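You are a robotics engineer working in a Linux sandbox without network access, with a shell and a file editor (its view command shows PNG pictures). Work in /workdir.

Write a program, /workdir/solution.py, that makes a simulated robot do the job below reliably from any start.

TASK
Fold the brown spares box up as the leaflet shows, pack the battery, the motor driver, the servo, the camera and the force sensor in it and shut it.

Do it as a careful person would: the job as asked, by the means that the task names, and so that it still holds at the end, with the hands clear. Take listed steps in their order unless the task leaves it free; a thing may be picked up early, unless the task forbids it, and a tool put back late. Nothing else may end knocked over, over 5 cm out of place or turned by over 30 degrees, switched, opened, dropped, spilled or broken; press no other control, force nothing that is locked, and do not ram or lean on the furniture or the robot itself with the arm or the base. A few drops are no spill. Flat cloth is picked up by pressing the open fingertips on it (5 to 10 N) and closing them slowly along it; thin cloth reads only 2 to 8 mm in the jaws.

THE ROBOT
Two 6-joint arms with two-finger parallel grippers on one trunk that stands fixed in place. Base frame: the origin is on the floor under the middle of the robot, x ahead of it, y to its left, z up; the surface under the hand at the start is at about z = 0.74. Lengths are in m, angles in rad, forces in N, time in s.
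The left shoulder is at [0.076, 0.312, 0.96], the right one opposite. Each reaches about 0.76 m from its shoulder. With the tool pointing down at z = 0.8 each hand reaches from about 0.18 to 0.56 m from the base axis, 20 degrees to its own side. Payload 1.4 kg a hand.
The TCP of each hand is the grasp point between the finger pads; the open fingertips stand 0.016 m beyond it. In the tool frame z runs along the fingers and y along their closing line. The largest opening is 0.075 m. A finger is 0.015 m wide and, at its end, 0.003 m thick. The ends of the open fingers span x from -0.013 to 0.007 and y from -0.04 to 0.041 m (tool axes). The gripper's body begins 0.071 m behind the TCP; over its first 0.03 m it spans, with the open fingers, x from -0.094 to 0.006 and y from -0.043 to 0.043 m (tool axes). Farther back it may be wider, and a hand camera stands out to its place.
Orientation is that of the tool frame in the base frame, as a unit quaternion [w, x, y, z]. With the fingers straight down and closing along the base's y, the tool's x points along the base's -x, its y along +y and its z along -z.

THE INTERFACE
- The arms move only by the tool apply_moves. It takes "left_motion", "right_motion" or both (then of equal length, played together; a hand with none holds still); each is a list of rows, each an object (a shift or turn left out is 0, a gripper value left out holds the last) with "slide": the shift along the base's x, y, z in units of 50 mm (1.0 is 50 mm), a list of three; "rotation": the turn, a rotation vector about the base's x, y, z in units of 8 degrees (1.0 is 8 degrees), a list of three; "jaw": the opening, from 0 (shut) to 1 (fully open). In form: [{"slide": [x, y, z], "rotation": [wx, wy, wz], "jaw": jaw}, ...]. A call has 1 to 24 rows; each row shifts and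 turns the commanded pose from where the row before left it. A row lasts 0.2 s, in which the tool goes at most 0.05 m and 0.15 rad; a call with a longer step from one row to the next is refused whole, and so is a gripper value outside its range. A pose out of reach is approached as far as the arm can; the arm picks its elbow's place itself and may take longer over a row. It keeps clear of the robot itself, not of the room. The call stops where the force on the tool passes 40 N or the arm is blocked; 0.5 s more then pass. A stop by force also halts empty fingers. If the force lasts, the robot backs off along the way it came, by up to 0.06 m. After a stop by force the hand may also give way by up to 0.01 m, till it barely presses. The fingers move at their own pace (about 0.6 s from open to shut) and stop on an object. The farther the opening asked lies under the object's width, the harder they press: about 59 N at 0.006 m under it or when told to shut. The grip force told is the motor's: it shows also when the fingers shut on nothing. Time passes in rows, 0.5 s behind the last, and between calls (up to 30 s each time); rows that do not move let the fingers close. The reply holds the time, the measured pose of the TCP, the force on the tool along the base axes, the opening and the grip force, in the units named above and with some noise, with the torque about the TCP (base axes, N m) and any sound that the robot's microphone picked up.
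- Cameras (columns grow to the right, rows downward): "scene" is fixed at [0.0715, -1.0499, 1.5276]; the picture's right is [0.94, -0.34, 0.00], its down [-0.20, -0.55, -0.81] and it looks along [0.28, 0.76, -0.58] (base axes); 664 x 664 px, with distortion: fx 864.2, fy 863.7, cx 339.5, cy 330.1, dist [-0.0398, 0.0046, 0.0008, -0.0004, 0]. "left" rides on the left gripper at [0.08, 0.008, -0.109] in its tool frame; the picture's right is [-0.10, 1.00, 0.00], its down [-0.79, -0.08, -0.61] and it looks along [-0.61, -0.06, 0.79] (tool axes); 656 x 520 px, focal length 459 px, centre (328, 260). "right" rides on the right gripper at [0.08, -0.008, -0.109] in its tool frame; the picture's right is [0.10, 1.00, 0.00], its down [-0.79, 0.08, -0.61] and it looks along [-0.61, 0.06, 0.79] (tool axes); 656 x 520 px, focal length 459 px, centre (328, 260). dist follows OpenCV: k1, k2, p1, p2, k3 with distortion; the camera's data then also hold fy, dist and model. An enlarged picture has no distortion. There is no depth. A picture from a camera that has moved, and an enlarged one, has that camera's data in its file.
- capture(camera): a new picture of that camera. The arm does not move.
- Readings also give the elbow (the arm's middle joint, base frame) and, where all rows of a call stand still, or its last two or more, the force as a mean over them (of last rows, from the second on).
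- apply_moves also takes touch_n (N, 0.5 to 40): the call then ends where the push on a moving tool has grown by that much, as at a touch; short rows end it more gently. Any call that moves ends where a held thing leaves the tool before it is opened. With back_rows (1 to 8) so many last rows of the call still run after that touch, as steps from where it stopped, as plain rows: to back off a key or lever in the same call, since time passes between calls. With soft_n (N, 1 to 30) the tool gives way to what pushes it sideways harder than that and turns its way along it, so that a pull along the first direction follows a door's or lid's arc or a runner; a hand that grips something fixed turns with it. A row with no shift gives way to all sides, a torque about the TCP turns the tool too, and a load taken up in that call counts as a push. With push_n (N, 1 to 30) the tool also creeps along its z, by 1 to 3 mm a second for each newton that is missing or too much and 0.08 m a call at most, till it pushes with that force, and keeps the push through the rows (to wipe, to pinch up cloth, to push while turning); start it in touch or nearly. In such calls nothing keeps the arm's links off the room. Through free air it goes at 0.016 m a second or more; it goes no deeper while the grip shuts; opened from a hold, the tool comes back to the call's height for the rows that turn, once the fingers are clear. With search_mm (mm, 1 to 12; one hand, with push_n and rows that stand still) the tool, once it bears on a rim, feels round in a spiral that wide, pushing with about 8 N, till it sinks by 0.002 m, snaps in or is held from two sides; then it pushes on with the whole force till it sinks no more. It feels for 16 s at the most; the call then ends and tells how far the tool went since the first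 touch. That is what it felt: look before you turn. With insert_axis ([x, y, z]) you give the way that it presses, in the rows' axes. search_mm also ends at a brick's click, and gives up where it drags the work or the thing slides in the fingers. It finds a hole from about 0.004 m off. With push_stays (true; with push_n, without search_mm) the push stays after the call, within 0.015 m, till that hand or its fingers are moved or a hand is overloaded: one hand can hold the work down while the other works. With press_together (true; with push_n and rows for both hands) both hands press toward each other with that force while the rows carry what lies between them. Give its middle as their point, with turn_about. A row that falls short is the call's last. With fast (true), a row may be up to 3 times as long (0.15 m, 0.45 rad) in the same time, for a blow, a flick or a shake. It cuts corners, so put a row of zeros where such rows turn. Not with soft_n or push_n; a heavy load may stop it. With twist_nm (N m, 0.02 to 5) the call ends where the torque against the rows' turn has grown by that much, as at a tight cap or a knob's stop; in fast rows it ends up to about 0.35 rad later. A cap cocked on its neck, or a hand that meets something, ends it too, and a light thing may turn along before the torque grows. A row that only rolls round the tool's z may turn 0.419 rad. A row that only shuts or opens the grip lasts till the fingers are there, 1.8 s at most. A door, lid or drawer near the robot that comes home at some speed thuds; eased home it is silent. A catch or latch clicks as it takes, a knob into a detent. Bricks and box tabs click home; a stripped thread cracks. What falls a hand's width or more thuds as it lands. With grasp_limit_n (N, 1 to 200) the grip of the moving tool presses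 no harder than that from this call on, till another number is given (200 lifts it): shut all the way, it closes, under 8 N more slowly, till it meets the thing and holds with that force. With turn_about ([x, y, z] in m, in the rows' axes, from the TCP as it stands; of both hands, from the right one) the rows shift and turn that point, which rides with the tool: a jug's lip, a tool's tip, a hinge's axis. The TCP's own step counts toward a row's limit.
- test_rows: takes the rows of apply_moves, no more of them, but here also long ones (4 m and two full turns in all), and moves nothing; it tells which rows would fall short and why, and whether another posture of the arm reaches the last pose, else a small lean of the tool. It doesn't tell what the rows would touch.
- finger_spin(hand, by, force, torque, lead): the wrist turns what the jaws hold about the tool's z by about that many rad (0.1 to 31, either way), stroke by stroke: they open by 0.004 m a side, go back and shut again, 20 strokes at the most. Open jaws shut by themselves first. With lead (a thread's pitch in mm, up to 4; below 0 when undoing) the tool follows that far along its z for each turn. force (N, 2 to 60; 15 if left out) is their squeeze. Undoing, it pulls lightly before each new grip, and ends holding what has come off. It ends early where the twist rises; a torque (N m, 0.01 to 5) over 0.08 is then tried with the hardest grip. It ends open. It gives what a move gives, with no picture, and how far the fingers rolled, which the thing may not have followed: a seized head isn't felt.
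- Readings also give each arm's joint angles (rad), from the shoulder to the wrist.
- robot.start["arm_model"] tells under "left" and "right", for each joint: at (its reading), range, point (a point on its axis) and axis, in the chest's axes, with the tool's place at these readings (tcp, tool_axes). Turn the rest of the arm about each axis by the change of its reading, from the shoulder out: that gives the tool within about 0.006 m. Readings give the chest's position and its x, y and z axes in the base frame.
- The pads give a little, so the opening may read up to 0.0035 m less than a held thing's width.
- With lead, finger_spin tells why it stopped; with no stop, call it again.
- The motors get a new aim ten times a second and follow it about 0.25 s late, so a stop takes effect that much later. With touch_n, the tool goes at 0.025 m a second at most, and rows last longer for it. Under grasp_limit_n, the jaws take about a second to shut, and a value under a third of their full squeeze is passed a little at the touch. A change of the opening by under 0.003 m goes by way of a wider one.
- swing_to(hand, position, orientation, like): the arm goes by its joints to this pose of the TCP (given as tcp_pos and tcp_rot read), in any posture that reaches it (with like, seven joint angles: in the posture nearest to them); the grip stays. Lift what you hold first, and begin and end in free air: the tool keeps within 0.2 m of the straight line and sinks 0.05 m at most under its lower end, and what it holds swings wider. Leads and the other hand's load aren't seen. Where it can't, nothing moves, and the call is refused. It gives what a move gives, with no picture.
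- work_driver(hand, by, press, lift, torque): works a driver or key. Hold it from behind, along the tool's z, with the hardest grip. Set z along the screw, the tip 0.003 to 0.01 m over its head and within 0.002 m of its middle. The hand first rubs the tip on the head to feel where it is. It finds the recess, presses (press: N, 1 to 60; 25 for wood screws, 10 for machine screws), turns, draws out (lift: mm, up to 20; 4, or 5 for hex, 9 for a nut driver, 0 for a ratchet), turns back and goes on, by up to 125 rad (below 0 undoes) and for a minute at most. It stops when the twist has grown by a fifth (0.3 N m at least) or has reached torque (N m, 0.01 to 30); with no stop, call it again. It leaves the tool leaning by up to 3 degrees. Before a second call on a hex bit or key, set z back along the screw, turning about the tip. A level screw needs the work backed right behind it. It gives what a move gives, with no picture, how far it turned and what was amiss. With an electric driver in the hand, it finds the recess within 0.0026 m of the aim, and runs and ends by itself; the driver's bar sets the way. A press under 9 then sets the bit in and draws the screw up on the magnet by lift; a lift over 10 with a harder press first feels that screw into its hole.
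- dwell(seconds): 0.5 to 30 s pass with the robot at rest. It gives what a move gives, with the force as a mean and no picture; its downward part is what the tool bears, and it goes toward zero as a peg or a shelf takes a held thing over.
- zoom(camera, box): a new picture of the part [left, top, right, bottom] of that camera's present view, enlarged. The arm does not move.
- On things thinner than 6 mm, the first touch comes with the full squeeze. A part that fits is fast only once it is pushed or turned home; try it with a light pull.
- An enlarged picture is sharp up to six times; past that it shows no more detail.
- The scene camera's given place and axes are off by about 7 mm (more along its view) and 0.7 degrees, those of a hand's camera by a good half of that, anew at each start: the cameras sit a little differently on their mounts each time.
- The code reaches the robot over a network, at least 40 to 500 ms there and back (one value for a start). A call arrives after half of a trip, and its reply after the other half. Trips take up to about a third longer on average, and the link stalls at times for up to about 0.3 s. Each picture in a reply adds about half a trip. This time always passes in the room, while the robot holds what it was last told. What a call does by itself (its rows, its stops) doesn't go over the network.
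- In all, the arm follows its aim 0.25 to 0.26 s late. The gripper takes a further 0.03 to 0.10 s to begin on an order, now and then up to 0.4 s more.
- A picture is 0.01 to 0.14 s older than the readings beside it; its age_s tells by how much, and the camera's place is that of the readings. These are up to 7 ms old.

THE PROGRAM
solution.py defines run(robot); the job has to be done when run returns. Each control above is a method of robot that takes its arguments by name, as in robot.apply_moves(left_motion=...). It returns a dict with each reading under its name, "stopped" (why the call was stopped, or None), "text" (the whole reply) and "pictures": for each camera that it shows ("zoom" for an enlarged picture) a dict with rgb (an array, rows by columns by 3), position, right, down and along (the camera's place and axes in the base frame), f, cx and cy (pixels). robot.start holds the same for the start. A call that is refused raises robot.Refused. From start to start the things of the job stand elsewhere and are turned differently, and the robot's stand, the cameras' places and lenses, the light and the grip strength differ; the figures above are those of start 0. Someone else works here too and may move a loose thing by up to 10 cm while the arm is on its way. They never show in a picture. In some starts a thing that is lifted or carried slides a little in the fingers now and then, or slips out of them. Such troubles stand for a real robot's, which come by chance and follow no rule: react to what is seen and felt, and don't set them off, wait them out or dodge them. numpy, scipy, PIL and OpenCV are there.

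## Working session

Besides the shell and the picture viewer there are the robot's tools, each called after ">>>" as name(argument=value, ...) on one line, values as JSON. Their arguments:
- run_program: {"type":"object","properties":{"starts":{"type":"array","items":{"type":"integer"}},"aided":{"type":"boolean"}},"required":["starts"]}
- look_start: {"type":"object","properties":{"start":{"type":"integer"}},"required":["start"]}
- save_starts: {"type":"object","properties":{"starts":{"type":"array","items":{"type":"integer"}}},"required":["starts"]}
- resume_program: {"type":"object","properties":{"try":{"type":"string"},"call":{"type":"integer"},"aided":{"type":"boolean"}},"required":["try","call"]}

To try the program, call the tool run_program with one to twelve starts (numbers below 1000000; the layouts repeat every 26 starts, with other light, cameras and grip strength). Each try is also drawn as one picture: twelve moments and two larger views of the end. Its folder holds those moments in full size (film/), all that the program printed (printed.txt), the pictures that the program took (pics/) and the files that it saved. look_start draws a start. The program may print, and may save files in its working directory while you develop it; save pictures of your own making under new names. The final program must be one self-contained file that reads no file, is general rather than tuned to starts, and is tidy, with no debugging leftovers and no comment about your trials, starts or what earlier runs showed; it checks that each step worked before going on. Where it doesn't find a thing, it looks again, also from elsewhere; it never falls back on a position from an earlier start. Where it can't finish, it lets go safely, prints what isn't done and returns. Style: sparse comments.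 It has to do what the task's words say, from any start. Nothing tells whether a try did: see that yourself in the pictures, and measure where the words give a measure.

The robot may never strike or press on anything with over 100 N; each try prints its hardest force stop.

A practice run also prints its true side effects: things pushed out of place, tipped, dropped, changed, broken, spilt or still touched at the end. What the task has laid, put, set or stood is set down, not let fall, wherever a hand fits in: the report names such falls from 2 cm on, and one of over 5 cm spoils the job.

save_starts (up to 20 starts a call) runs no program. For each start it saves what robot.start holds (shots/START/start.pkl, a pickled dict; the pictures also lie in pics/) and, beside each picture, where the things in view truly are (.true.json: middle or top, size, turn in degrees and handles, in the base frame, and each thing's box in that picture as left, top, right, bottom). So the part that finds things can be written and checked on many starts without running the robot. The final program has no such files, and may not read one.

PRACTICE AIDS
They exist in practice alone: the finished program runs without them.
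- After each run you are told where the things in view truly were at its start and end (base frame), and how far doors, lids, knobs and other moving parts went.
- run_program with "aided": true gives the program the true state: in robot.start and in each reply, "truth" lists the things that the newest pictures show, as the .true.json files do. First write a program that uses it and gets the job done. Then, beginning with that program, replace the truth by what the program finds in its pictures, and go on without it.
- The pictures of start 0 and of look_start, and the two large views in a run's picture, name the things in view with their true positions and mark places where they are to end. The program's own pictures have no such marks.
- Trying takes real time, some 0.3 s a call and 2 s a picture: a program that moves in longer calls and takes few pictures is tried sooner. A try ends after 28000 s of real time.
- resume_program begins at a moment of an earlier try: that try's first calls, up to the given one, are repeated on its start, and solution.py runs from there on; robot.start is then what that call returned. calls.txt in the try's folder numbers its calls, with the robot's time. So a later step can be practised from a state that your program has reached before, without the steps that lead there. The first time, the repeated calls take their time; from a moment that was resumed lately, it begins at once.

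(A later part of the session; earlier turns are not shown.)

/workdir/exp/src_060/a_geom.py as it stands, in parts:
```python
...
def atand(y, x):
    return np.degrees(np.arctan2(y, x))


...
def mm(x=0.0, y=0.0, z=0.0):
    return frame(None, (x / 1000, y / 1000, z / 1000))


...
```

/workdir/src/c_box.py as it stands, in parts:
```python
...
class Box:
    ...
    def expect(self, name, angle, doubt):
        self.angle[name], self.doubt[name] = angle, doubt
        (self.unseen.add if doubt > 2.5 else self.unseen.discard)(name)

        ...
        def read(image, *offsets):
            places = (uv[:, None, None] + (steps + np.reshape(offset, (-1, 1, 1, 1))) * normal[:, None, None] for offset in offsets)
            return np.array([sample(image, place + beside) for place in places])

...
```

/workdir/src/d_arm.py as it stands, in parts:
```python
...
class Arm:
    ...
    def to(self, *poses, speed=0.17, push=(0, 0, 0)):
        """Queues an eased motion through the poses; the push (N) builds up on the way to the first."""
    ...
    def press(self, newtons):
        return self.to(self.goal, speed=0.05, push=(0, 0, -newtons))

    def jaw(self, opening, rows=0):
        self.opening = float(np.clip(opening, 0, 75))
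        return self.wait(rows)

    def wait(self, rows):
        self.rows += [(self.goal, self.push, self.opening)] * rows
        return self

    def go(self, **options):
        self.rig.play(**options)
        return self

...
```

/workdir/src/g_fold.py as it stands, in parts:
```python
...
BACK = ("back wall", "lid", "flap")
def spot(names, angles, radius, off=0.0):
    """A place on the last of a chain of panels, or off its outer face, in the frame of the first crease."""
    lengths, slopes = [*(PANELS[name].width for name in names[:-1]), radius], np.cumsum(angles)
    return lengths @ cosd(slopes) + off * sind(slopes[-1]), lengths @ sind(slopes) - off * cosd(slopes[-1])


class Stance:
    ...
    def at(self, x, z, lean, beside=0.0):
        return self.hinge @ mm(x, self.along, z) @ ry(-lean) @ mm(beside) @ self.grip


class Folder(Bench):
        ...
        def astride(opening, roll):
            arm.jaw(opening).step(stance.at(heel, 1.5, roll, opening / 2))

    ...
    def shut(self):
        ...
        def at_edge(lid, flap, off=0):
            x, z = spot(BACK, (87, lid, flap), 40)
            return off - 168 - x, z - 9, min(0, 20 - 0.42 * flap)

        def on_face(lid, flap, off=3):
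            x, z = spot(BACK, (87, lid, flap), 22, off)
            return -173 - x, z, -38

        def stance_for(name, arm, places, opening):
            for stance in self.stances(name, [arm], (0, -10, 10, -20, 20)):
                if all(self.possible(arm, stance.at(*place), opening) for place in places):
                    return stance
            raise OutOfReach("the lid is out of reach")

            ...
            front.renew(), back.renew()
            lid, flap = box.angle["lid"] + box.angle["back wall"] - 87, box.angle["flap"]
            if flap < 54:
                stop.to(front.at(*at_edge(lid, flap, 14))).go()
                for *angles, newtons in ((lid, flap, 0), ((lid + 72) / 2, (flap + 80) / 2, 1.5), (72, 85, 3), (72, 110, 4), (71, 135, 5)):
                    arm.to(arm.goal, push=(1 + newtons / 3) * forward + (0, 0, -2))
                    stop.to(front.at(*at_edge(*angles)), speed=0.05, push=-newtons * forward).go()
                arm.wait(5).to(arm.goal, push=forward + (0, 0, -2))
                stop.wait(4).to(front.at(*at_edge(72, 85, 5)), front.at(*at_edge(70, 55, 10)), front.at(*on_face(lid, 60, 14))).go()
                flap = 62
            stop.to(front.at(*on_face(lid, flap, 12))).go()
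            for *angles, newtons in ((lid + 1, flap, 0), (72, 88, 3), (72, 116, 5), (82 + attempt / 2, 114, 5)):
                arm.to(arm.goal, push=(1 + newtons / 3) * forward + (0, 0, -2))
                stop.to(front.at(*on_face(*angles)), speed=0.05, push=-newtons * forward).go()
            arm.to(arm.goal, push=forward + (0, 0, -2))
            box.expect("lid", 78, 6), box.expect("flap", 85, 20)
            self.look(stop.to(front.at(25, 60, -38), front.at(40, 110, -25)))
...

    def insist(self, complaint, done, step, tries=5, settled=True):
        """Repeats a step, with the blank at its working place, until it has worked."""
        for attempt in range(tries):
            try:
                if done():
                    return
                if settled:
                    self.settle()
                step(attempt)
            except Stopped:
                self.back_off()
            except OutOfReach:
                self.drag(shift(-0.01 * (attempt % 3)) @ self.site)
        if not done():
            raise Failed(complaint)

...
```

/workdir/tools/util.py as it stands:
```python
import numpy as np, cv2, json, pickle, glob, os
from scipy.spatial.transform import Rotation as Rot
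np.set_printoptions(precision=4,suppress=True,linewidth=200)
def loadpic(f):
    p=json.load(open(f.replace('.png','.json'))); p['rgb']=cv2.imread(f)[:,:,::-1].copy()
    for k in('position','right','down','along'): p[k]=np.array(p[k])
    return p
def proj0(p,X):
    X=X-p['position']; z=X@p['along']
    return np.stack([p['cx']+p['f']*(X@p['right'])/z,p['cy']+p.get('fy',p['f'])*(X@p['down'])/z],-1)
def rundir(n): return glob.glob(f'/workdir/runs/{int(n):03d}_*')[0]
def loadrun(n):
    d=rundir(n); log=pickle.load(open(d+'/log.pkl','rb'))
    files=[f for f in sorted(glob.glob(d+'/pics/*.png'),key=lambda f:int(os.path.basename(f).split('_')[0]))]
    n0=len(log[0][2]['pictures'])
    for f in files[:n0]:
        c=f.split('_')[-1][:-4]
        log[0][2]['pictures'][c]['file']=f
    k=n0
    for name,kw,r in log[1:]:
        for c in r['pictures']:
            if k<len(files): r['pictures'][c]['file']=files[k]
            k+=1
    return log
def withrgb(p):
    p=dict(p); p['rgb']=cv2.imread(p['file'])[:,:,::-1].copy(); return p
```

```bash
cd /workdir && cat src/e_bench.py; ./lg 067; ls runs | tail -8; ls runs/067*/ runs/067*/film
```

```text
# The bench: what is where, how to get about without touching it, and how to look at it.

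BODY = np.array([(-1, -0.4, 0.8), (0.168, 0.4, 0.87)])


def off_block(balls, block):
    outside = np.maximum(block[0] - balls[:, :3], balls[:, :3] - block[1])
    return (np.linalg.norm(np.maximum(outside, 0), axis=1) + np.minimum(outside.max(1), 0) - balls[:, 3]).min()


def as_balls(points, radius):
    return np.insert(np.reshape(points, (-1, 3)), 3, radius, axis=1)


def tilted(pose, toward, deg):
    """The pose with the hand leaning about the tip toward a heading."""
    return frame((rz(toward) @ ry(deg) @ rz(-toward) @ pose)[:3, :3], pose[:3, 3])


def height(pose):
    return (pose[2, 3] - TABLE) * 1000


class Sighting:
    """What a fitted view tells about its arm's errors."""

    def __init__(self, view, box):
        self.arm, self.tcp, self.opening, self.covariance = view.arm, view.tcp, view.opening, view.covariance
        self.centre, self.focal, self.in_box = view.centre, view.focal, inv(box.pose) @ view.pose
        self.tips = [view.fingertip(guess) if view.opening > 45 else None for guess in self.arm.tip_pixels(view, self.arm.errors)]


class Bench:
    def __init__(self, robot):
        self.rig = Rig(robot)
        self.left, self.right = self.arms = self.rig.arms
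        self.box, self.lost, self.parts, self.blocks, self.groups = None, False, {}, [], []

    def clearance(self, arm, pose, opening=None, cloud=None, other=True):
        balls = arm.balls(pose, opening)
        believed = arm.balls(arm.believed(pose), opening)
        gaps = [off_block(believed, BODY), *(off_block(balls, block) for block in self.blocks)]
        gaps += [apart(balls, part.balls()) for part in self.parts.values() if part.loose]
        if cloud is not None:
            gaps += [apart(balls, as_balls(cloud, 0.003))]
        if other:
            mate = self.rig.other(arm)
            gaps += [apart(believed, mate.balls(mate.believed(mate.goal))) - 0.02]
        return min(gaps)

    def possible(self, arm, pose, opening, other=True, cloud=None):
        other = other and self.rig.other(arm).push.any()
        return arm.slack(pose) > 1.5 and self.clearance(arm, pose, opening, cloud, other) > 0.003

    def within_reach(self, arm, pose):
        shoulder = atand(0.3 * arm.side - pose[1, 3], 0.06 - pose[0, 3])
        leans = [tilted(pose, shoulder, lean) for lean in (0, 8, 16, -8, 24, -16, 32, 40, 50, 60, 75)]
        return max(leans, key=lambda leaning: min(arm.slack(leaning), 2))

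    def route(self, arm, goal):
        """The lowest way to the goal that keeps clear, and by how much it fails to."""
        cloud = self.box.cloud() if self.box else None
        wanted = min(0.014, *(self.clearance(arm, pose, cloud=cloud) - 0.002 for pose in (arm.goal, goal)))
        routes = []
        for floor, outward in [(floor, outward) for outward in (0, 0.06) for floor in (0, 50, 80, 110, 150, 200, 250)]:
            ends = [arm.posture(self.within_reach(arm, mm(z=max(0, floor - height(pose))) @ shift(outward) @ pose))
                    for pose in (arm.goal, goal)]
            steps = 2 + int(np.abs(ends[1] - ends[0]).max() / 6)
            way = [arm.placed(q) for q in np.linspace(*ends, steps)] + [goal]
            checked = way + [blend(arm.goal, way[0], 0.5), blend(way[-2], goal, 0.5)]
            routes.append((max(0, wanted - min(self.clearance(arm, pose, cloud=cloud) for pose in checked)), way))
            if not routes[-1][0]:
                break
        return min(routes, key=lambda route: route[0])

    def travel(self, arm, goal, *later):
        """Queues the way to the goal. The other hand first makes room for it and for the later poses."""
        lack, way = self.route(arm, goal)
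        mate = self.rig.other(arm)
        if not mate.push.any() and min(apart(arm.balls(pose), mate.balls(mate.goal)) for pose in (*way, *later)) < 0.06:
            self.park(mate).go()
            lack, way = self.route(arm, goal)
        if lack > 0.012:
            raise Failed(f"no clear way for the {arm.name} hand")
        return arm.to(*way, speed=0.23)

    def park(self, arm):
        return arm.to(*self.route(arm, on_table(0.3, 0.37 * arm.side) @ mm(z=200) @ DOWN)[1], speed=0.23)

    def scene(self):
        return View(self.rig.robot.capture(camera="scene")["pictures"]["scene"])

    def look(self, arm, spread=0.012, swing=4):
        """Ends the queued motion, takes a picture and updates the box and the hand's place from it."""
        self.rig.play()
        arm.resync()
        view = arm.view()
        self.lost = not self.box.track(view, spread, swing)
        if not self.lost:
            arm.trust(view)
        return view

    def confirm(self, arm):
        """Looks just before a touch and gives the step up if the box is not where it was planned for."""
        before = self.box.pose
        self.look(arm)
        moved = gap(before, self.box.pose)
        if self.lost or np.linalg.norm(moved[:3]) > 0.018 or abs(moved[5]) > 0.1:
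            self.lost = True
            raise Stopped("the box has moved")

    def vantage(self, arm, point, above, tried, across):
        """Cost and pose of the handiest new place from which the hand's camera shows the point, not looking across."""
        shoulder, now = atand(0.3 * arm.side - point[1], 0.06 - point[0]), arm.posture(arm.goal)
        poses = [(lean, tilted(shift(*point), shoulder, lean) @ rz(yaw) @ mm(-0.9 * above, 0, above) @ DOWN)
                 for yaw in range(0, 360, 20) for lean in (0, 12, 24, 36)]
        costs = [lean + np.abs(arm.posture(pose) - now).max() / 3 + 60 * abs(pose[:3, 0] @ across)
                 + sum(80 * max(0, pose[:3, 0] @ old[:3, 0]) ** 3 for old in tried) for lean, pose in poses]
        cloud = self.box.cloud()
        for i in np.argsort(costs):
            if height(poses[i][1]) > 45 and self.possible(arm, poses[i][1], 75, cloud=cloud + (0, 0, 0.012)):
                return costs[i], poses[i][1]
        return np.inf, None

    def face(self, point, above, tried, arms=None, across=(0, 0, 0)):
        """Brings a free hand's camera to bear on the point, from another side than those tried."""
        offers = [(*self.vantage(arm, point, above, tried, across), arm) for arm in arms or self.arms]
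        _, pose, arm = min(offers, key=lambda offer: offer[0] + 100 * offer[2].push.any())
        if pose is None:
            raise Failed("no camera can be brought there")
        tried.append(pose)
        self.let_go(arm)
        return self.travel(arm, pose).jaw(75, 1)

    def let_go(self, arm):
        if arm.push.any():
            arm.to(mm(z=40) @ arm.goal).go()

    def measured(self, name="base"):
        """The angle of a crease, after as many looks as it takes to see it."""
        box, tried = self.box, []
        while self.lost or name in box.unseen:
            if len(tried) == 6:
                raise Failed(f"the box's {name} is not to be seen")
            if len(tried) >= 2 and name in box.unseen:
                box.doubt[name] = 30
            if self.lost:
                self.look(self.face(box.middle("base"), 130, tried), *((0.11, 30) if len(tried) > 1 else (0.03, 8)))
            else:
                self.look(self.face(box.middle(name), 75, tried, across=box.hinge(name)[:3, 0] * ("ear" not in name)))
        return box.angle[name]

    def back_off(self):
        for arm in self.arms:
            if height(arm.goal) < 75:
                arm.jaw(arm.width + 12, 1).to(self.within_reach(arm, mm(z=80 - height(arm.goal)) @ arm.goal), speed=0.1)
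        self.rig.play(grasp_limit_n=200)
        for arm in self.arms:
            arm.resync()
        self.lost = True

    def survey(self):
        start = self.rig.robot.start["pictures"]
        views = [View(start["scene"])]
        for x, y, yaw in ((0.27, 0.3, 0), (0.37, 0.3, -65)):
            for arm in self.arms:
                arm.jaw(75).to(on_table(x, y * arm.side, yaw * arm.side) @ mm(z=215) @ DOWN, speed=0.23)
            self.rig.play()
            views += [arm.view() for arm in self.arms]
        score, pose = find_blank(views)
        if score < 0.5:
            raise Failed("the blank is not to be seen")
        self.box = Box(pose)
        x, y, _ = apply(pose, (0, 0.07, 0))
        for ahead, z, yaw, lean, opening in ((-0.06, 90, 0, -10, 75), (0, 120, 75, 12, 52), (0, 110, -75, -5, 75)):
            for arm in self.arms:
                place = on_table(np.clip(x, 0.39, 0.45) + ahead, np.clip(y, -0.05, 0.08) + 0.15 * arm.side - 0.03 * sind(yaw))
                arm.jaw(opening).to(self.within_reach(arm, place @ mm(z=z) @ rx(lean) @ rz(yaw) @ DOWN), speed=0.23)
            self.rig.play()
            views += [arm.view() for arm in self.arms]
        self.calibrate(views[1:])
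        return views

    def calibrate(self, views):
        for spread, swing, camera, reaches in ((0.06, 12, (0.015, 4), (25, 25, 15, 10, 6, 4, 3, 3)),
                                               (0.02, 3, (0.015, 4), (15, 10, 6, 4, 3, 3))):
            pose, good = self.box.pose, []
            for view in views:
                self.box.pose = pose
                view.arm.aim(view)
                self.box.fit(view, spread, swing, camera, reaches)
                due, found = self.box.fit(view, 1e-4, 0.01, camera, (3,))
                if found.sum() > max(60, 0.8 * due.sum()):
                    good.append(Sighting(view, self.box))
            if min(sum(view.arm is arm for view in good) for arm in self.arms) < 1:
                raise Failed("the blank's edges are not to be seen")
            self.groups = [(pose, good)]
            self.box.pose, = self.rig.calibrate(self.groups)
        for view in views:
            view.arm.aim(view)


#402 t795 l -14,286,96 d -1,-1,4 F 1,1,1 w0.2 | box 387,22,-7 flap=37 lw=95 rw=98 lbe=90 bw=35 rbe=90 ls=90 wt=78 rs=90
#403 t798 r -14,-96,91 d -2,-2,-0 F -3,-2,0 w74.9 | box 387,22,-7 fw=90 iw=100
  #404 fit 215/246 box 390,30,-5.2 cam -0,0,0,-3,2,0
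#405 t802 r -14,-91,1 d -2,-1,-0 F -0,-3,13 w0.0 | box 387,22,-7
#406 t804 l -14,180,48 d -0,2,1 F -1,1,2 w0.2 | box 387,19,-8/tilt1 lid=2 bw=46
#407 t805 l -14,158,73 d 0,-1,-0 F 4,1,-2 w19.9 | box 388,19,-9/tilt1 bw=53
#408 t807 l -14,133,83 d -0,-2,-1 F 4,2,-2 w44.8 | box 387,19,-8/tilt1 bw=70
#409 t808 l -14,100,81 d 1,-1,1 F 4,2,-1 w61.9 | box 387,19,-8/tilt3 lid=4 bw=89
#410 t809 l -14,81,77 d -0,-0,2 F 2,5,1 w61.9 | box 386,19,-7/tilt3 lid=23 bw=91
#411 t810 l -14,67,68 d -0,-0,3 F -3,3,3 w61.9 | box 386,19,-7/tilt4 lid=43
#412 t812 l -14,60,57 d -1,-2,2 F -2,3,0 w61.9 | box 386,19,-7/tilt1 lid=61
#413 t814 l -14,55,45 d -1,-1,4 F -1,5,9 w61.6 | box 386,19,-7 lid=83
#414 t815 l -14,61,56 d -0,0,-0 F 2,0,1 w62.1 | box 387,20,-7 flap=36 lid=70 bw=86
#415 t818 r -14,-126,131 d 0,3,-2 F -1,-2,-2 w0.0 | box 387,20,-7
  #416 fit 190/191 box 390,29,-5.7 cam -0,0,1,2,2,0 lid=71~1(70) flap=37~3(36)
#418 t820 r -14,-118,98 d -1,0,1 F -0,-0,-2 w0.0 | box 387,20,-7
#419 t822 l -15,63,56 d -0,0,-1 F 1,0,2 w62.1 r -14,-104,98 d -0,0,1 F -3,-2,0 w0.0 | box 387,19,-7
#420 t823 l -15,63,56 d -0,-0,-0 F -1,1,0 w62.1 r -14,-99,80 d -1,0,1 F 2,1,-0 w0.0 | box 387,19,-8 flap=55 lid=72
#421 t824 l -15,63,56 d -0,-1,-0 F -1,2,-1 w62.1 r -14,-86,63 d -2,3,2 F 1,-0,1 w0.0 | box 387,20,-8 flap=81 bw=85
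#422 t826 l -15,63,56 d -0,-0,-1 F -1,2,-1 w62.1 r -14,-69,59 d -1,3,3 F 2,-1,1 w0.0 | box 387,20,-7 flap=102
#423 t827 l -15,63,56 d 0,0,-1 F -3,3,2 w61.9 r -14,-52,65 d -1,2,2 F 2,-1,0 w0.0 | box 388,20,-7 flap=121 lid=71
#424 t831 l -15,63,56 d 1,1,-1 F 2,-1,0 w62.0 r -14,-86,115 d -0,0,-1 F 3,1,-0 w0.0 | box 388,20,-7 flap=63
#425 t833 r -14,-85,112 d -0,-1,0 F -3,-0,0 w0.0 | box 388,20,-7
#426 t834 l -15,63,56 d 1,1,-1 F 1,-1,0 w62.0 r -14,-80,102 d -0,-1,1 F 1,-0,1 w0.0 | box 388,20,-7
#427 t835 l -15,63,56 d 0,0,-1 F 3,1,-0 w62.0 r -14,-75,89 d -1,3,4 F -1,-3,2 w0.0 | box 388,20,-7 flap=87 lid=72
#428 t837 l -15,63,56 d 0,1,-1 F -2,2,1 w62.0 r -14,-64,86 d -1,3,5 F -3,-4,1 w0.0 | box 388,21,-7 flap=111
#429 t838 l -15,63,56 d 0,1,-1 F -2,2,0 w62.0 r -14,-69,58 d -0,6,6 F 1,-1,2 w0.0 | box 388,21,-7 lid=75
#430 t840 l -15,63,56 d -0,-0,-1 F 0,0,0 w62.0 r -14,-126,111 d -1,0,-1 F 1,-1,-2 w0.0 | box 388,19,-7 flap=63 lid=71
  #431 fit 193/197 box 391,28,-5.5 cam 0,0,0,0,2,-0 lid=71~1(71) flap=73~5(63)
#433 t844 r -14,-84,107 d -1,-0,1 F -5,-1,0 w0.0 | box 388,19,-7
#434 t845 l -16,63,56 d -0,-0,-0 F 1,1,-1 w62.0 r -14,-78,98 d -1,-1,1 F -1,-2,2 w0.0 | box 387,19,-7 flap=68
#435 t846 l -16,63,56 d -0,0,-1 F 4,3,1 w62.0 r -14,-75,89 d -1,2,3 F -3,-4,2 w0.0 | box 388,20,-7 flap=85 lid=72
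#436 t848 l -16,63,56 d -1,1,-1 F -3,3,-0 w62.0 r -14,-64,86 d -2,3,4 F -2,-4,2 w0.0 | box 387,21,-7 flap=110
#437 t849 l -16,63,56 d -1,1,-1 F -2,2,0 w62.1 r -14,-69,57 d 1,6,7 F -0,-1,2 w0.0 | box 387,21,-7 flap=101
#438 t851 l -16,63,56 d -1,1,-1 F -1,0,1 w61.9 r -14,-126,111 d -0,-1,-1 F -0,-0,-3 w0.0 | box 387,20,-7 flap=63 lid=71
  #439 fit 190/194 box 390,29,-5.5 cam -0,0,-0,1,3,0 lid=71~1(71) flap=74~4(63)
#441 t855 r -14,-84,106 d -1,-2,1 F -1,-1,1 w0.0 | box 387,20,-7
#442 t856 l -14,62,56 d -1,1,-1 F 1,0,1 w61.9 r -14,-77,98 d -1,-2,2 F -1,-2,1 w0.0 | box 387,20,-7 flap=66
#443 t858 l -14,62,56 d -1,1,-1 F 1,1,1 w61.9 r -14,-75,89 d -1,1,3 F -1,-3,1 w0.0 | box 387,21,-7 flap=83 lid=72
#444 t859 l -14,62,56 d -1,0,-1 F -0,3,1 w61.9 r -14,-64,86 d -1,2,4 F -3,-5,2 w0.0 | box 387,21,-7 flap=108
#445 t860 l -14,62,56 d 1,-0,-1 F -4,1,3 w61.7 r -14,-69,56 d 1,6,6 F 1,-1,2 w0.0 | box 388,20,-7 flap=98 lid=71
#446 t862 l -14,62,56 d 1,0,-1 F -1,0,1 w62.1 r -14,-126,111 d -1,0,-1 F 1,-0,-2 w0.0 | box 388,19,-7 flap=63
  #447 fit 193/194 box 391,28,-5.7 cam 0,0,0,1,3,-0 lid=71~1(72) flap=73~4(63)
#449 t866 r -14,-84,105 d 1,-1,1 F -0,-0,1 w0.0 | box 388,19,-7
#450 t867 l -16,63,56 d 1,0,-1 F 0,1,-1 w62.1 r -14,-78,96 d -0,-1,2 F 0,-1,2 w0.0 | box 388,19,-7 flap=68
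#451 t869 l -16,63,56 d 1,0,-1 F -1,0,-1 w62.1 r -14,-75,89 d -0,2,4 F -3,-2,1 w0.0 | box 388,20,-7 flap=85
#452 t870 l -16,63,56 d 1,1,-1 F -3,2,1 w62.1 r -14,-64,86 d -1,3,4 F 0,-4,2 w0.0 | box 388,21,-7 flap=109
#453 t872 l -16,63,56 d 1,1,-0 F -2,2,0 w62.1 r -14,-69,54 d -0,6,7 F -0,-2,1 w0.0 | box 388,21,-7 flap=95
#454 t874 l -16,63,56 d 1,0,-1 F -1,0,1 w61.7 r -14,-126,111 d -1,0,1 F 2,1,-1 w0.0 | box 388,19,-7 flap=63
  #455 fit 156/172 box 395,28,-5.4 cam 0,0,0,1,-0,-0 bw=84~2(85) lid=72~2(71) flap=74~7(63) rbe=61~3(89) rw=10~10 lbe=62~3(89) lw=109~5(95)
#457 t878 r -14,-84,108 d -2,-1,2 F -2,-2,0 w0.0 | box 388,19,-7
#458 t879 l -17,63,56 d 1,0,-1 F -1,1,1 w62.1 r -14,-78,99 d -1,-1,3 F 0,-1,1 w0.0 | box 388,19,-7 flap=64
#459 t880 l -17,63,56 d 2,1,-1 F -4,1,-1 w62.3 r -14,-75,89 d -1,1,4 F -2,-3,2 w0.0 | box 389,20,-7 flap=82 lid=72
#460 t882 l -17,63,56 d 1,1,-0 F 4,2,-0 w62.1 r -14,-64,86 d -2,3,5 F -3,-5,2 w0.0 | box 389,21,-7 flap=110
#461 t883 l -17,63,56 d 1,0,-0 F 3,1,-1 w62.1 r -14,-69,53 d 1,5,6 F 1,-1,2 w0.0 | box 389,21,-7 flap=92
#462 t885 l -17,63,56 d 1,1,-1 F -1,0,0 w62.0 r -14,-126,111 d -1,1,1 F -2,-1,-1 w0.0 | box 388,20,-7 flap=63
  #463 fit 189/191 box 391,28,-5.5 cam -0,0,0,2,3,0 lid=71~1(72) flap=72~4(63)
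FAILED the flap would not go in
#464 t888 l -15,63,56 d 1,1,-1 F -2,0,1 w62.0 | box 388,20,-7
060_start7
061_start7
062_start7
063_start7
064_start7
065_start7
066_start7
067_start7
runs/067_start7/:
calls.txt
film
film.png
fits.pkl
log.pkl
log.txt
pics
printed.txt
solution.py
states.pkl

runs/067_start7/film:
00_789s.png
01_818s.png
02_818s.png
03_842s.png
04_842s.png
05_853s.png
06_853s.png
07_864s.png
08_864s.png
09_876s.png
10_876s.png
11_888s.png
```

```bash
cd /workdir && python3 - <<'E'
s=open('src/g_fold.py').read()
a=s.index("        def on_face(lid, flap, off=3):"); b=s.index("        def stance_for(")
s=s[:a]+'''        def astride(lid, flap, off=2, above=2):
            (x, z), (fx, fz) = spot(BACK[:2], (87, lid), 137, above), spot(BACK, (87, lid, flap), 21, off)
            stop.jaw(np.hypot(fx - x, fz - z))
            return front.at(-173 - (x + fx) / 2, (z + fz) / 2, atand(fz - z, x - fx))

'''+s[b:]
a=s.index("                stop.wait(4).to(front.at(*at_edge(72, 85, 5))"); b=s.index("    def insist(")
s=s[:a]+'''                stop.wait(4).to(front.at(*at_edge(72, 85, 5)), front.at(*at_edge(70, 55, 10)), front.at(15, 130, -15)).go()
                flap = 62
            stop.to(mm(z=20) @ astride(lid, flap, 12, 8)).go()
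            stop.to(astride(lid, flap, 12, 8)).go()
            for *angles, newtons in ((lid, flap, 2, 7, 0), (71, 88, 2, 6, 3), (71, 112, 2, 4, 5), (77, 112, 2, 2, 5), (84, 104, 2, 2, 5)):
                arm.to(arm.goal, push=(1 + newtons / 3) * forward + (0, 0, -2))
                stop.to(astride(*angles), speed=0.05, push=-newtons * forward + (0, 0, -0.4 * newtons)).go()
            break
        arm.to(arm.goal, push=forward + (0, 0, -2))
        for lid, opening, lean in ((84, 45, -20), (87, 60, -10), (90, 60, -10), (93, 60, -10)):
            x, z = spot(BACK[:2], (87, lid), 137, 2)
            stop.jaw(opening).to(front.at(-173 - x, z, lean, opening / 2), speed=0.05, push=(0, 0, -3)).go()
        stop.press(10).wait(4).go()
        arm.to(back.at(8, 60, -38, -31), back.at(25, 110, -30)).go()
        stop.to(front.at(-20, 140, -10)).go()
        box.expect("lid", 91, 4), box.expect("flap", 89, 2)

'''+s[b:]
open('src/g_fold.py','w').write(s)
E
./mk f9 065_start7 401
```

```text
(no output)
```

>>> resume_program(try="065_start7", call=401, aided=true)

```text
start 7: the program ran to its end; ended at 858 s after 41 calls; force stops 0; side effects: none; picture: runs/068_start7/film.png
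truly, at the start (base frame, m): brown spares box middle [0.429, -0.003, 0.741], turned 4.0 degrees; battery middle [0.605, 0.455, 0.749], turned 95.0 degrees; brown spares box inside top [0.428, -0.001, 0.743], turned 4.0 degrees; motor driver middle [0.534, 0.351, 0.749], turned -92.0 degrees; servo middle [0.293, -0.195, 0.75], turned -96.0 degrees; camera middle [0.519, -0.249, 0.75], turned -110.0 degrees; force sensor middle [0.336, 0.433, 0.749], turned -4.0 degrees; brown spares box left lid wing middle [0.309, 0.209, 0.741], turned to 0.0 degrees (shut 90.0, open 0.0); brown spares box lid middle [0.415, 0.213, 0.741], turned to 0.0 degrees (shut 90.0, open 0.0); brown spares box left back ear middle [0.306, 0.099, 0.741], turned to 0.0 degrees (shut 90.0, open 0.0); brown spares box lid flap middle [0.408, 0.313, 0.741], turned to 0.0 degrees (shut 90.0, open 0.0); brown spares box back wall middle [0.421, 0.107, 0.741], turned to -0.0 degrees (shut 90.0, open 0.0); brown spares box right lid wing middle [0.52, 0.223, 0.741], turned to 0.0 degrees (shut 90.0, open 0.0); brown spares box left side middle [0.313, -0.011, 0.741], turned to 0.0 degrees (shut 90.0, open 0.0); brown spares box right back ear middle [0.537, 0.114, 0.741], turned to 0.0 degrees (shut 90.0, open 0.0); top tool chest drawer middle [0.611, -0.7, 0.872], slid to 0.0 (shut 0.0, open 0.375)
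truly, at the end (base frame, m): brown spares box middle [0.387, 0.014, 0.741], turned -6.0 degrees; battery middle [0.605, 0.455, 0.749], turned 95.0 degrees; brown spares box inside top [0.387, 0.016, 0.743], turned -6.0 degrees; motor driver middle [0.537, 0.351, 0.749], turned -88.0 degrees; servo middle [0.293, -0.2, 0.75], turned -102.0 degrees; camera middle [0.519, -0.249, 0.75], turned -110.0 degrees; force sensor middle [0.336, 0.433, 0.749], turned -4.0 degrees; brown spares box wall top middle [0.378, -0.069, 0.79], turned to 78.6 degrees (shut 90.0, open 0.0); brown spares box back wall middle [0.396, 0.101, 0.766], turned to 87.5 degrees (shut 90.0, open 0.0); brown spares box left back ear middle [0.332, 0.104, 0.765], turned to 89.4 degrees (shut 90.0, open 0.0); brown spares box inner wall middle [0.379, -0.065, 0.767], turned to 100.4 degrees (shut 90.0, open 0.0); brown spares box lid middle [0.388, 0.021, 0.786], turned to 94.8 degrees (shut 90.0, open 0.0); brown spares box front wall middle [0.378, -0.072, 0.766], turned to 89.5 degrees (shut 90.0, open 0.0); brown spares box right back ear middle [0.46, 0.09, 0.765], turned to 89.4 degrees (shut 90.0, open 0.0); brown spares box lid flap middle [0.379, -0.061, 0.763], turned to 85.0 degrees (shut 90.0, open 0.0); brown spares box left lid wing middle [0.302, 0.028, 0.768], turned to 94.6 degrees (shut 90.0, open 0.0)
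truly, parts that move: brown spares box left lid wing turns from 90 (shut) to 0 (open) degrees: 0 at the start, 0 to 95.1 on the way, 94.6 at the end; brown spares box lid turns from 90 (shut) to 0 (open) degrees: 0 at the start, -0.6 to 94.8 on the way, 94.8 at the end; brown spares box left back ear turns from 90 (shut) to 0 (open) degrees: 0 at the start, 0 to 90.1 on the way, 89.4 at the end; brown spares box lid flap turns from 90 (shut) to 0 (open) degrees: 0 at the start, 0 to 119.7 on the way, 85 at the end; brown spares box back wall turns from 90 (shut) to 0 (open) degrees: -0 at the start, -0 to 90.6 on the way, 87.5 at the end; brown spares box right lid wing turns from 90 (shut) to 0 (open) degrees: 0 at the start, 0 to 97.7 on the way, 97.6 at the end; brown spares box left side turns from 90 (shut) to 0 (open) degrees: 0 at the start, 0 to 90 on the way, 89.9 at the end; brown spares box right back ear turns from 90 (shut) to 0 (open) degrees: 0 at the start, 0 to 90.1 on the way, 89.4 at the end
```

```bash
cd /workdir && ./lg 068 28
```

```text
#413 t814 l -14,55,45 d -1,-1,4 F 3,4,10 w61.6 | box 386,19,-7 flap=36 lid=83
#414 t815 l -14,61,56 d -0,0,-1 F -3,1,3 w62.2 | box 386,19,-7 lid=70 bw=86
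#415 t818 r -14,-126,131 d -0,2,-2 F -1,-1,-1 w0.3 | box 387,19,-7
  #416 fit 191/192 box 390,28,-5.8 cam -0,0,1,2,3,0 lid=71~1(70) flap=39~3(36)
#418 t820 r -14,-118,97 d -0,0,2 F -0,-0,-1 w0.3 | box 387,19,-7
#419 t822 l -14,63,56 d -0,0,-0 F -2,0,2 w62.2 r -14,-104,97 d -0,-0,1 F -4,-3,-0 w0.3 | box 387,19,-7
#420 t823 l -14,63,56 d -0,-0,-1 F -3,1,0 w62.2 r -14,-99,79 d -1,0,1 F 1,0,1 w0.3 | box 387,19,-7 flap=55 lid=72
#421 t824 l -14,63,56 d -0,-0,-1 F 3,0,0 w62.2 r -14,-86,63 d -2,3,2 F -1,-2,0 w0.3 | box 387,19,-8 flap=80 lid=73
#422 t826 l -14,63,56 d -0,-0,-1 F -1,1,0 w62.2 r -14,-69,59 d -2,4,3 F 3,1,-0 w0.3 | box 387,19,-7 flap=102 bw=85
#423 t827 l -14,63,56 d -0,0,-0 F -1,3,2 w62.1 r -14,-52,65 d -2,1,1 F -3,-3,-1 w0.3 | box 387,19,-7 flap=120 lid=71
#424 t831 l -14,63,56 d -0,0,-1 F 2,1,1 w62.1 r -14,-101,131 d 1,-0,0 F 4,3,-1 w0.3 | box 387,19,-7 flap=61
#425 t832 r -14,-58,133 d -1,-0,1 F -5,-4,-0 w51.0 | box 387,19,-7
#426 t834 r -14,-58,113 d -0,0,3 F -1,-1,2 w51.0 | box 387,19,-7
#427 t835 l -14,63,56 d -0,0,-1 F 1,0,1 w62.1 r -14,-55,108 d -1,-0,-1 F -0,-0,0 w45.0 | box 387,19,-7
#428 t836 l -14,63,56 d -0,0,-1 F -3,0,-1 w62.4 r -14,-54,99 d -2,1,0 F 1,-0,1 w39.0 | box 388,20,-7 flap=82 lid=74
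#429 t838 l -14,63,56 d -0,1,-1 F 4,2,-1 w62.4 r -14,-50,97 d -2,-0,-0 F 2,-2,0 w31.3 | box 388,21,-7 flap=102
#430 t839 l -14,63,56 d -0,1,-1 F 3,3,-0 w62.4 r -14,-55,81 d -2,1,4 F -0,-2,3 w30.3 | box 389,21,-7 flap=102 lid=78 bw=86
#431 t841 l -14,63,56 d -0,1,-2 F 3,2,-1 w61.9 r -14,-59,63 d -0,3,3 F 1,-1,0 w31.3 | box 389,22,-6 flap=104 lid=84
#432 t842 l -14,63,56 d 1,1,0 F -3,1,1 w61.9 r -14,-67,65 d 2,2,-0 F -3,-2,2 w45.4 | box 388,17,-6 flap=91
#433 t844 r -14,-77,61 d 2,3,0 F -2,-1,2 w60.4 | box 388,16,-6 lid=86 bw=87
#434 t844 r -14,-77,53 d 1,2,-0 F 0,0,2 w60.4 | box 387,15,-6 flap=89 lid=90
#435 t846 r -14,-78,46 d 1,2,-0 F -1,0,2 w60.3 | box 387,15,-6 flap=87 lid=93
#436 t847 r -14,-78,46 d 1,-1,-5 F -3,-3,5 w60.3 | box 387,14,-6 flap=85 lid=95
#437 t849 l -14,111,111 d 1,0,-0 F 1,-0,-1 w61.9 | box 387,14,-6
#438 t851 r -14,-66,141 d 0,0,-2 F 1,-1,-3 w60.3 | box 387,14,-6
#438 t851 | box 387,14,-6
  #439 fit 193/199 box 393,23,-4.3 cam -0,-0,-0,5,1,-0 lid=94~1(95)
#442 t858 l -15,117,111 d 1,0,0 F -1,-0,-2 w61.9 | box 387,14,-6
```

View /workdir/runs/068_start7/film.png

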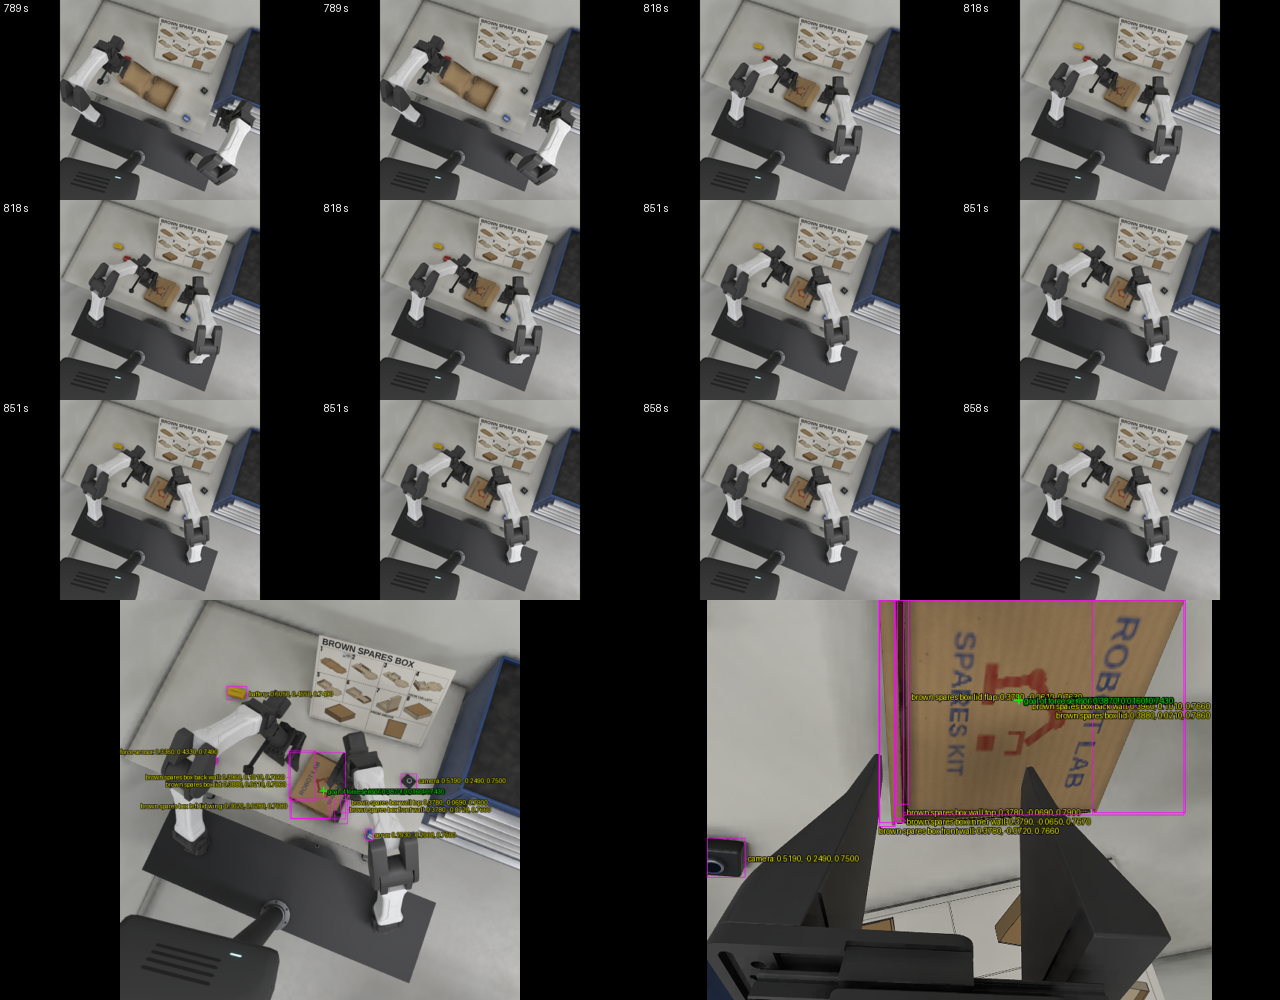

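```bash
cd /workdir && cp -r src exp/src_068 && cat tools/dev.py tools/dry.py tools/top.py exp/f4.py; ls runs | tr '\n' ' '; ls shots | tr '\n' ' '
```

```text
import sys; sys.path.insert(0,'/workdir/tools')
from util import *
exec(''.join(open(f).read() for f in sorted(glob.glob('/workdir/src/[a-z]_*.py'))))
def overlay(box,view,scale=1.0):
    im=cv2.resize(np.clip(view.rgb*np.where(view.free,1.15,0.7)[...,None],0,255).astype(np.uint8)[:,:,::-1],None,fx=scale,fy=scale).copy()
    o,p,uv,n,band,backed=box.edges(view)
    if len(o):
        c=box.contrast(view,uv,n,band,backed,2).max(1)
        for q,k,b in zip(uv,c,backed): cv2.circle(im,tuple(((q*scale-.5)*8).astype(int)),10,((0,255,0) if not b else (255,200,0)) if k>0.13 else (0,0,255),-1,cv2.LINE_AA,3)
    return im
def grid(ims,cols,f='/workdir/v/a.png'):
    ims=list(ims)
    while len(ims)%cols: ims.append(ims[0]*0)
    cv2.imwrite(f,np.vstack([np.hstack(ims[i:i+cols]) for i in range(0,len(ims),cols)]))
def tname(n): return n[17:].replace('lid wing','wing').replace('lid flap','flap')
def shot(s):
    st=pickle.load(open(f'/workdir/shots/{s}/start.pkl','rb'));T={}
    for f in glob.glob(f'/workdir/shots/{s}/pics/*.true.json'):
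        for t in json.load(open(f))['things']: T[t['name']]=t
    return st,T
def readpose(r,h):
    w=list(r[h+'_tcp_rot']);return frame(Rot.from_quat(w[1:]+w[:1]).as_matrix(),r[h+'_tcp_pos'])
def loaddir(d):
    log=pickle.load(open(d+'/log.pkl','rb'))
    files=sorted(glob.glob(d+'/pics/*.png'),key=lambda f:int(os.path.basename(f).split('_')[0]))
    k=len(log[0][2]['pictures'])
    for f in files[:k]: log[0][2]['pictures'][f.split('_')[-1][:-4]]['file']=f
    for name,kw,r in log[1:]:
        for c in r['pictures']:
            if k<len(files): r['pictures'][c]['file']=files[k]
            k+=1
    return log
class Replay:
    Refused=KeyError
    def __init__(s,d): s.log=loaddir(d);s.i=0;s.start=s.get(0)
    def get(s,i): r=dict(s.log[i][2]);r['pictures']={c:withrgb(p) for c,p in r['pictures'].items()};return r
    def __getattr__(s,n):
        def g(**k):
            s.i+=1
            while s.log[s.i][0]!=n: s.i+=1
            return s.get(s.i)
        return g
# kinematic dry run
from dev import *
import time
class Fake:
    Refused=KeyError
    def __init__(s,n=7):
        s.start=shot(n)[0]; s.s={k:v for k,v in s.start.items() if k!='pictures'}; s.s['text']='t:'; s.s['stopped']=None; s.t=0
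        for h in('left','right'): s.s[h+'_ft_force']=[0,0,22]
    def apply_moves(s,**k):
        for h in('left','right'):
            for r in k.get(h+'_motion',[]):
                w=list(s.s[h+'_tcp_rot']);q=(Rot.from_rotvec(np.radians(8)*np.array(r['rotation']))*Rot.from_quat(w[1:]+w[:1])).as_quat()
                s.s[h+'_tcp_rot']=[q[3],*q[:3]];s.s[h+'_tcp_pos']=np.array(s.s[h+'_tcp_pos'])+0.05*np.array(r['slide']);s.s[h+'_grip_width']=r['jaw']*.075
        s.t+=.8+.2*max(len(k.get(h+'_motion',[])) for h in('left','right'))
        return dict(s.s)
    def news(s): return ""
    def dwell(s,seconds): s.t+=seconds;return dict(s.s)
def fakelook(s,arm,*a):
    s.rig.play();s.box.unseen.clear();s.lost=False
Bench.look=fakelook
_take=Arm.take;WORST=[]
def take(s,n):
    m=min(s.slack(p) for p,_,_ in s.rows[:n])
    if m<-1: WORST.append(round(m));print('   LIMIT',s.name,round(m),[f.name for f in __import__('traceback').extract_stack()[-6:-2]])
    return _take(s,n)
Arm.take=take
def make(cls,x,y,yaw,seed=0):
    b=cls(Fake());b.box=Box(on_table(x,y,yaw));b.site=b.box.pose;rng=np.random.default_rng(seed)
    for a in b.arms:
        a.errors=rng.normal(size=len(SPREAD))*SPREAD*0.6*(seed>0);a.restart();b.park(a).go()
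    return b
if __name__=='__main__':
    b=make(Folder,*map(float,sys.argv[1:4]));t=time.time()
    _r=Folder.roll_front
    def r(s):
        _r(s)
        s.box.lock()
    Folder.roll_front=r
    b.fold_tray();b.fold_lid();b.shut();print('sim',b.rig.robot.t,'cpu',time.time()-t)
import sys; sys.path.insert(0,'tools')
from flat import *
ims=[]
S=420
def px(x,y): return (int((0.6-y)*S),int((0.9-x)*S))
for s in map(int,sys.argv[1:]):
    st=pickle.load(open(f'shots/{s}/start.pkl','rb'));T={}
    for f in glob.glob(f'shots/{s}/pics/*.true.json'):
        for t in json.load(open(f))['things']: T[t['name']]=t
    v,u=np.mgrid[:int(.85*S),:int(1.15*S)]
    X=np.stack([0.9-v/S,0.6-u/S,0*u+0.74],-1)
    p=st['pictures']['scene'];p={k:np.array(x) for k,x in p.items()}
    uv=proj0(p,X).astype(np.float32); im=cv2.remap(p['rgb'][:,:,::-1].copy(),uv[...,0],uv[...,1],1)
    b=T['brown spares box'];a=np.radians(b['yaw']);R=np.array([[np.cos(a),-np.sin(a)],[np.sin(a),np.cos(a)]])
    for P in POLY: cv2.polylines(im,[np.array([px(*(R@q*1e-3+b['centre'][:2])) for q in np.array(P)])],True,(0,0,255))
    for n in ['battery','motor driver','force sensor','servo','camera']:
        if n in T: cv2.circle(im,px(*T[n]['centre'][:2]),12,(0,255,0))
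    for x in (0.2,0.4,0.6): cv2.line(im,px(x,1),px(x,-1),(255,200,0))
    cv2.line(im,px(0,0),px(1,0),(255,200,0))
    for y in(.3,-.3):cv2.circle(im,px(.06,y),int(.52*S),(255,0,255))
    cv2.putText(im,str(s),(5,25),0,0.8,(0,255,255),2); ims.append(im)
while len(ims)%4: ims.append(ims[0]*0)
cv2.imwrite('v/a.png',np.vstack([np.hstack(ims[i:i+4]) for i in range(0,len(ims),4)]))
def run(robot):
    b=Folder(robot);b.survey()
    if b.box.pose[0,3]>0.4: b.drag(on_table(0.385,0.03,0))
    b.fold_tray();b.fold_lid()
    for a in b.arms: b.let_go(a);b.park(a).go()
    b.scene()
002_start0 003_start7 004_start7 005_start7 006_start7 007_start7 008_start7 009_start7 010_start7 011_start7 012_start7 013_start7 014_start7 015_start7 016_start7 017_start7 018_start7 019_start7 020_start7 021_start7 022_start7 023_start7 024_start7 025_start1 025_start3 025_start5 025_start7 026_start7 027_start7 028_start7 029_start7 030_start7 031_start7 032_start7 033_start7 034_start7 035_start7 036_start7 037_start7 038_start7 039_start7 040_start7 041_start7 042_start7 043_start7 044_start4 044_start7 045_start7 046_start7 047_start7 048_start7 049_start7 050_start7 051_start7 052_start7 053_start7 054_start7 055_start7 056_start7 057_start7 058_start7 059_start7 060_start7 061_start7 062_start7 063_start7 064_start7 065_start7 066_start7 067_start7 068_start7 0 1 10 11 12 2 3 4 5 6 7 8 9 
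```

```bash
cd /workdir && cat tools/util.py | head -40; ls runs/025_start1/pics | head -30; ls runs/044_start4/pics | head -30; ./py tools/top.py 0 1 2 3 4 5 6 7 8 9 10 11
```

```text
import numpy as np, cv2, json, pickle, glob, os
from scipy.spatial.transform import Rotation as Rot
np.set_printoptions(precision=4,suppress=True,linewidth=200)
def loadpic(f):
    p=json.load(open(f.replace('.png','.json'))); p['rgb']=cv2.imread(f)[:,:,::-1].copy()
    for k in('position','right','down','along'): p[k]=np.array(p[k])
    return p
def proj0(p,X):
    X=X-p['position']; z=X@p['along']
    return np.stack([p['cx']+p['f']*(X@p['right'])/z,p['cy']+p.get('fy',p['f'])*(X@p['down'])/z],-1)
def rundir(n): return glob.glob(f'/workdir/runs/{int(n):03d}_*')[0]
def loadrun(n):
    d=rundir(n); log=pickle.load(open(d+'/log.pkl','rb'))
    files=[f for f in sorted(glob.glob(d+'/pics/*.png'),key=lambda f:int(os.path.basename(f).split('_')[0]))]
    n0=len(log[0][2]['pictures'])
    for f in files[:n0]:
        c=f.split('_')[-1][:-4]
        log[0][2]['pictures'][c]['file']=f
    k=n0
    for name,kw,r in log[1:]:
        for c in r['pictures']:
            if k<len(files): r['pictures'][c]['file']=files[k]
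            k+=1
    return log
def withrgb(p):
    p=dict(p); p['rgb']=cv2.imread(p['file'])[:,:,::-1].copy(); return p
000_left.json
000_left.png
000_right.json
000_right.png
000_scene.json
000_scene.png
002_left.json
002_left.png
003_right.json
003_right.png
006_left.json
006_left.png
007_right.json
007_right.png
009_left.json
009_left.png
010_right.json
010_right.png
013_left.json
013_left.png
014_right.json
014_right.png
017_left.json
017_left.png
018_right.json
018_right.png
000_left.json
000_left.png
000_right.json
000_right.png
000_scene.json
000_scene.png
002_left.json
002_left.png
003_right.json
003_right.png
006_left.json
006_left.png
007_right.json
007_right.png
009_left.json
009_left.png
010_right.json
010_right.png
013_left.json
013_left.png
014_right.json
014_right.png
017_left.json
017_left.png
018_right.json
018_right.png
022_right.json
022_right.png
027_right.json
027_right.png
```

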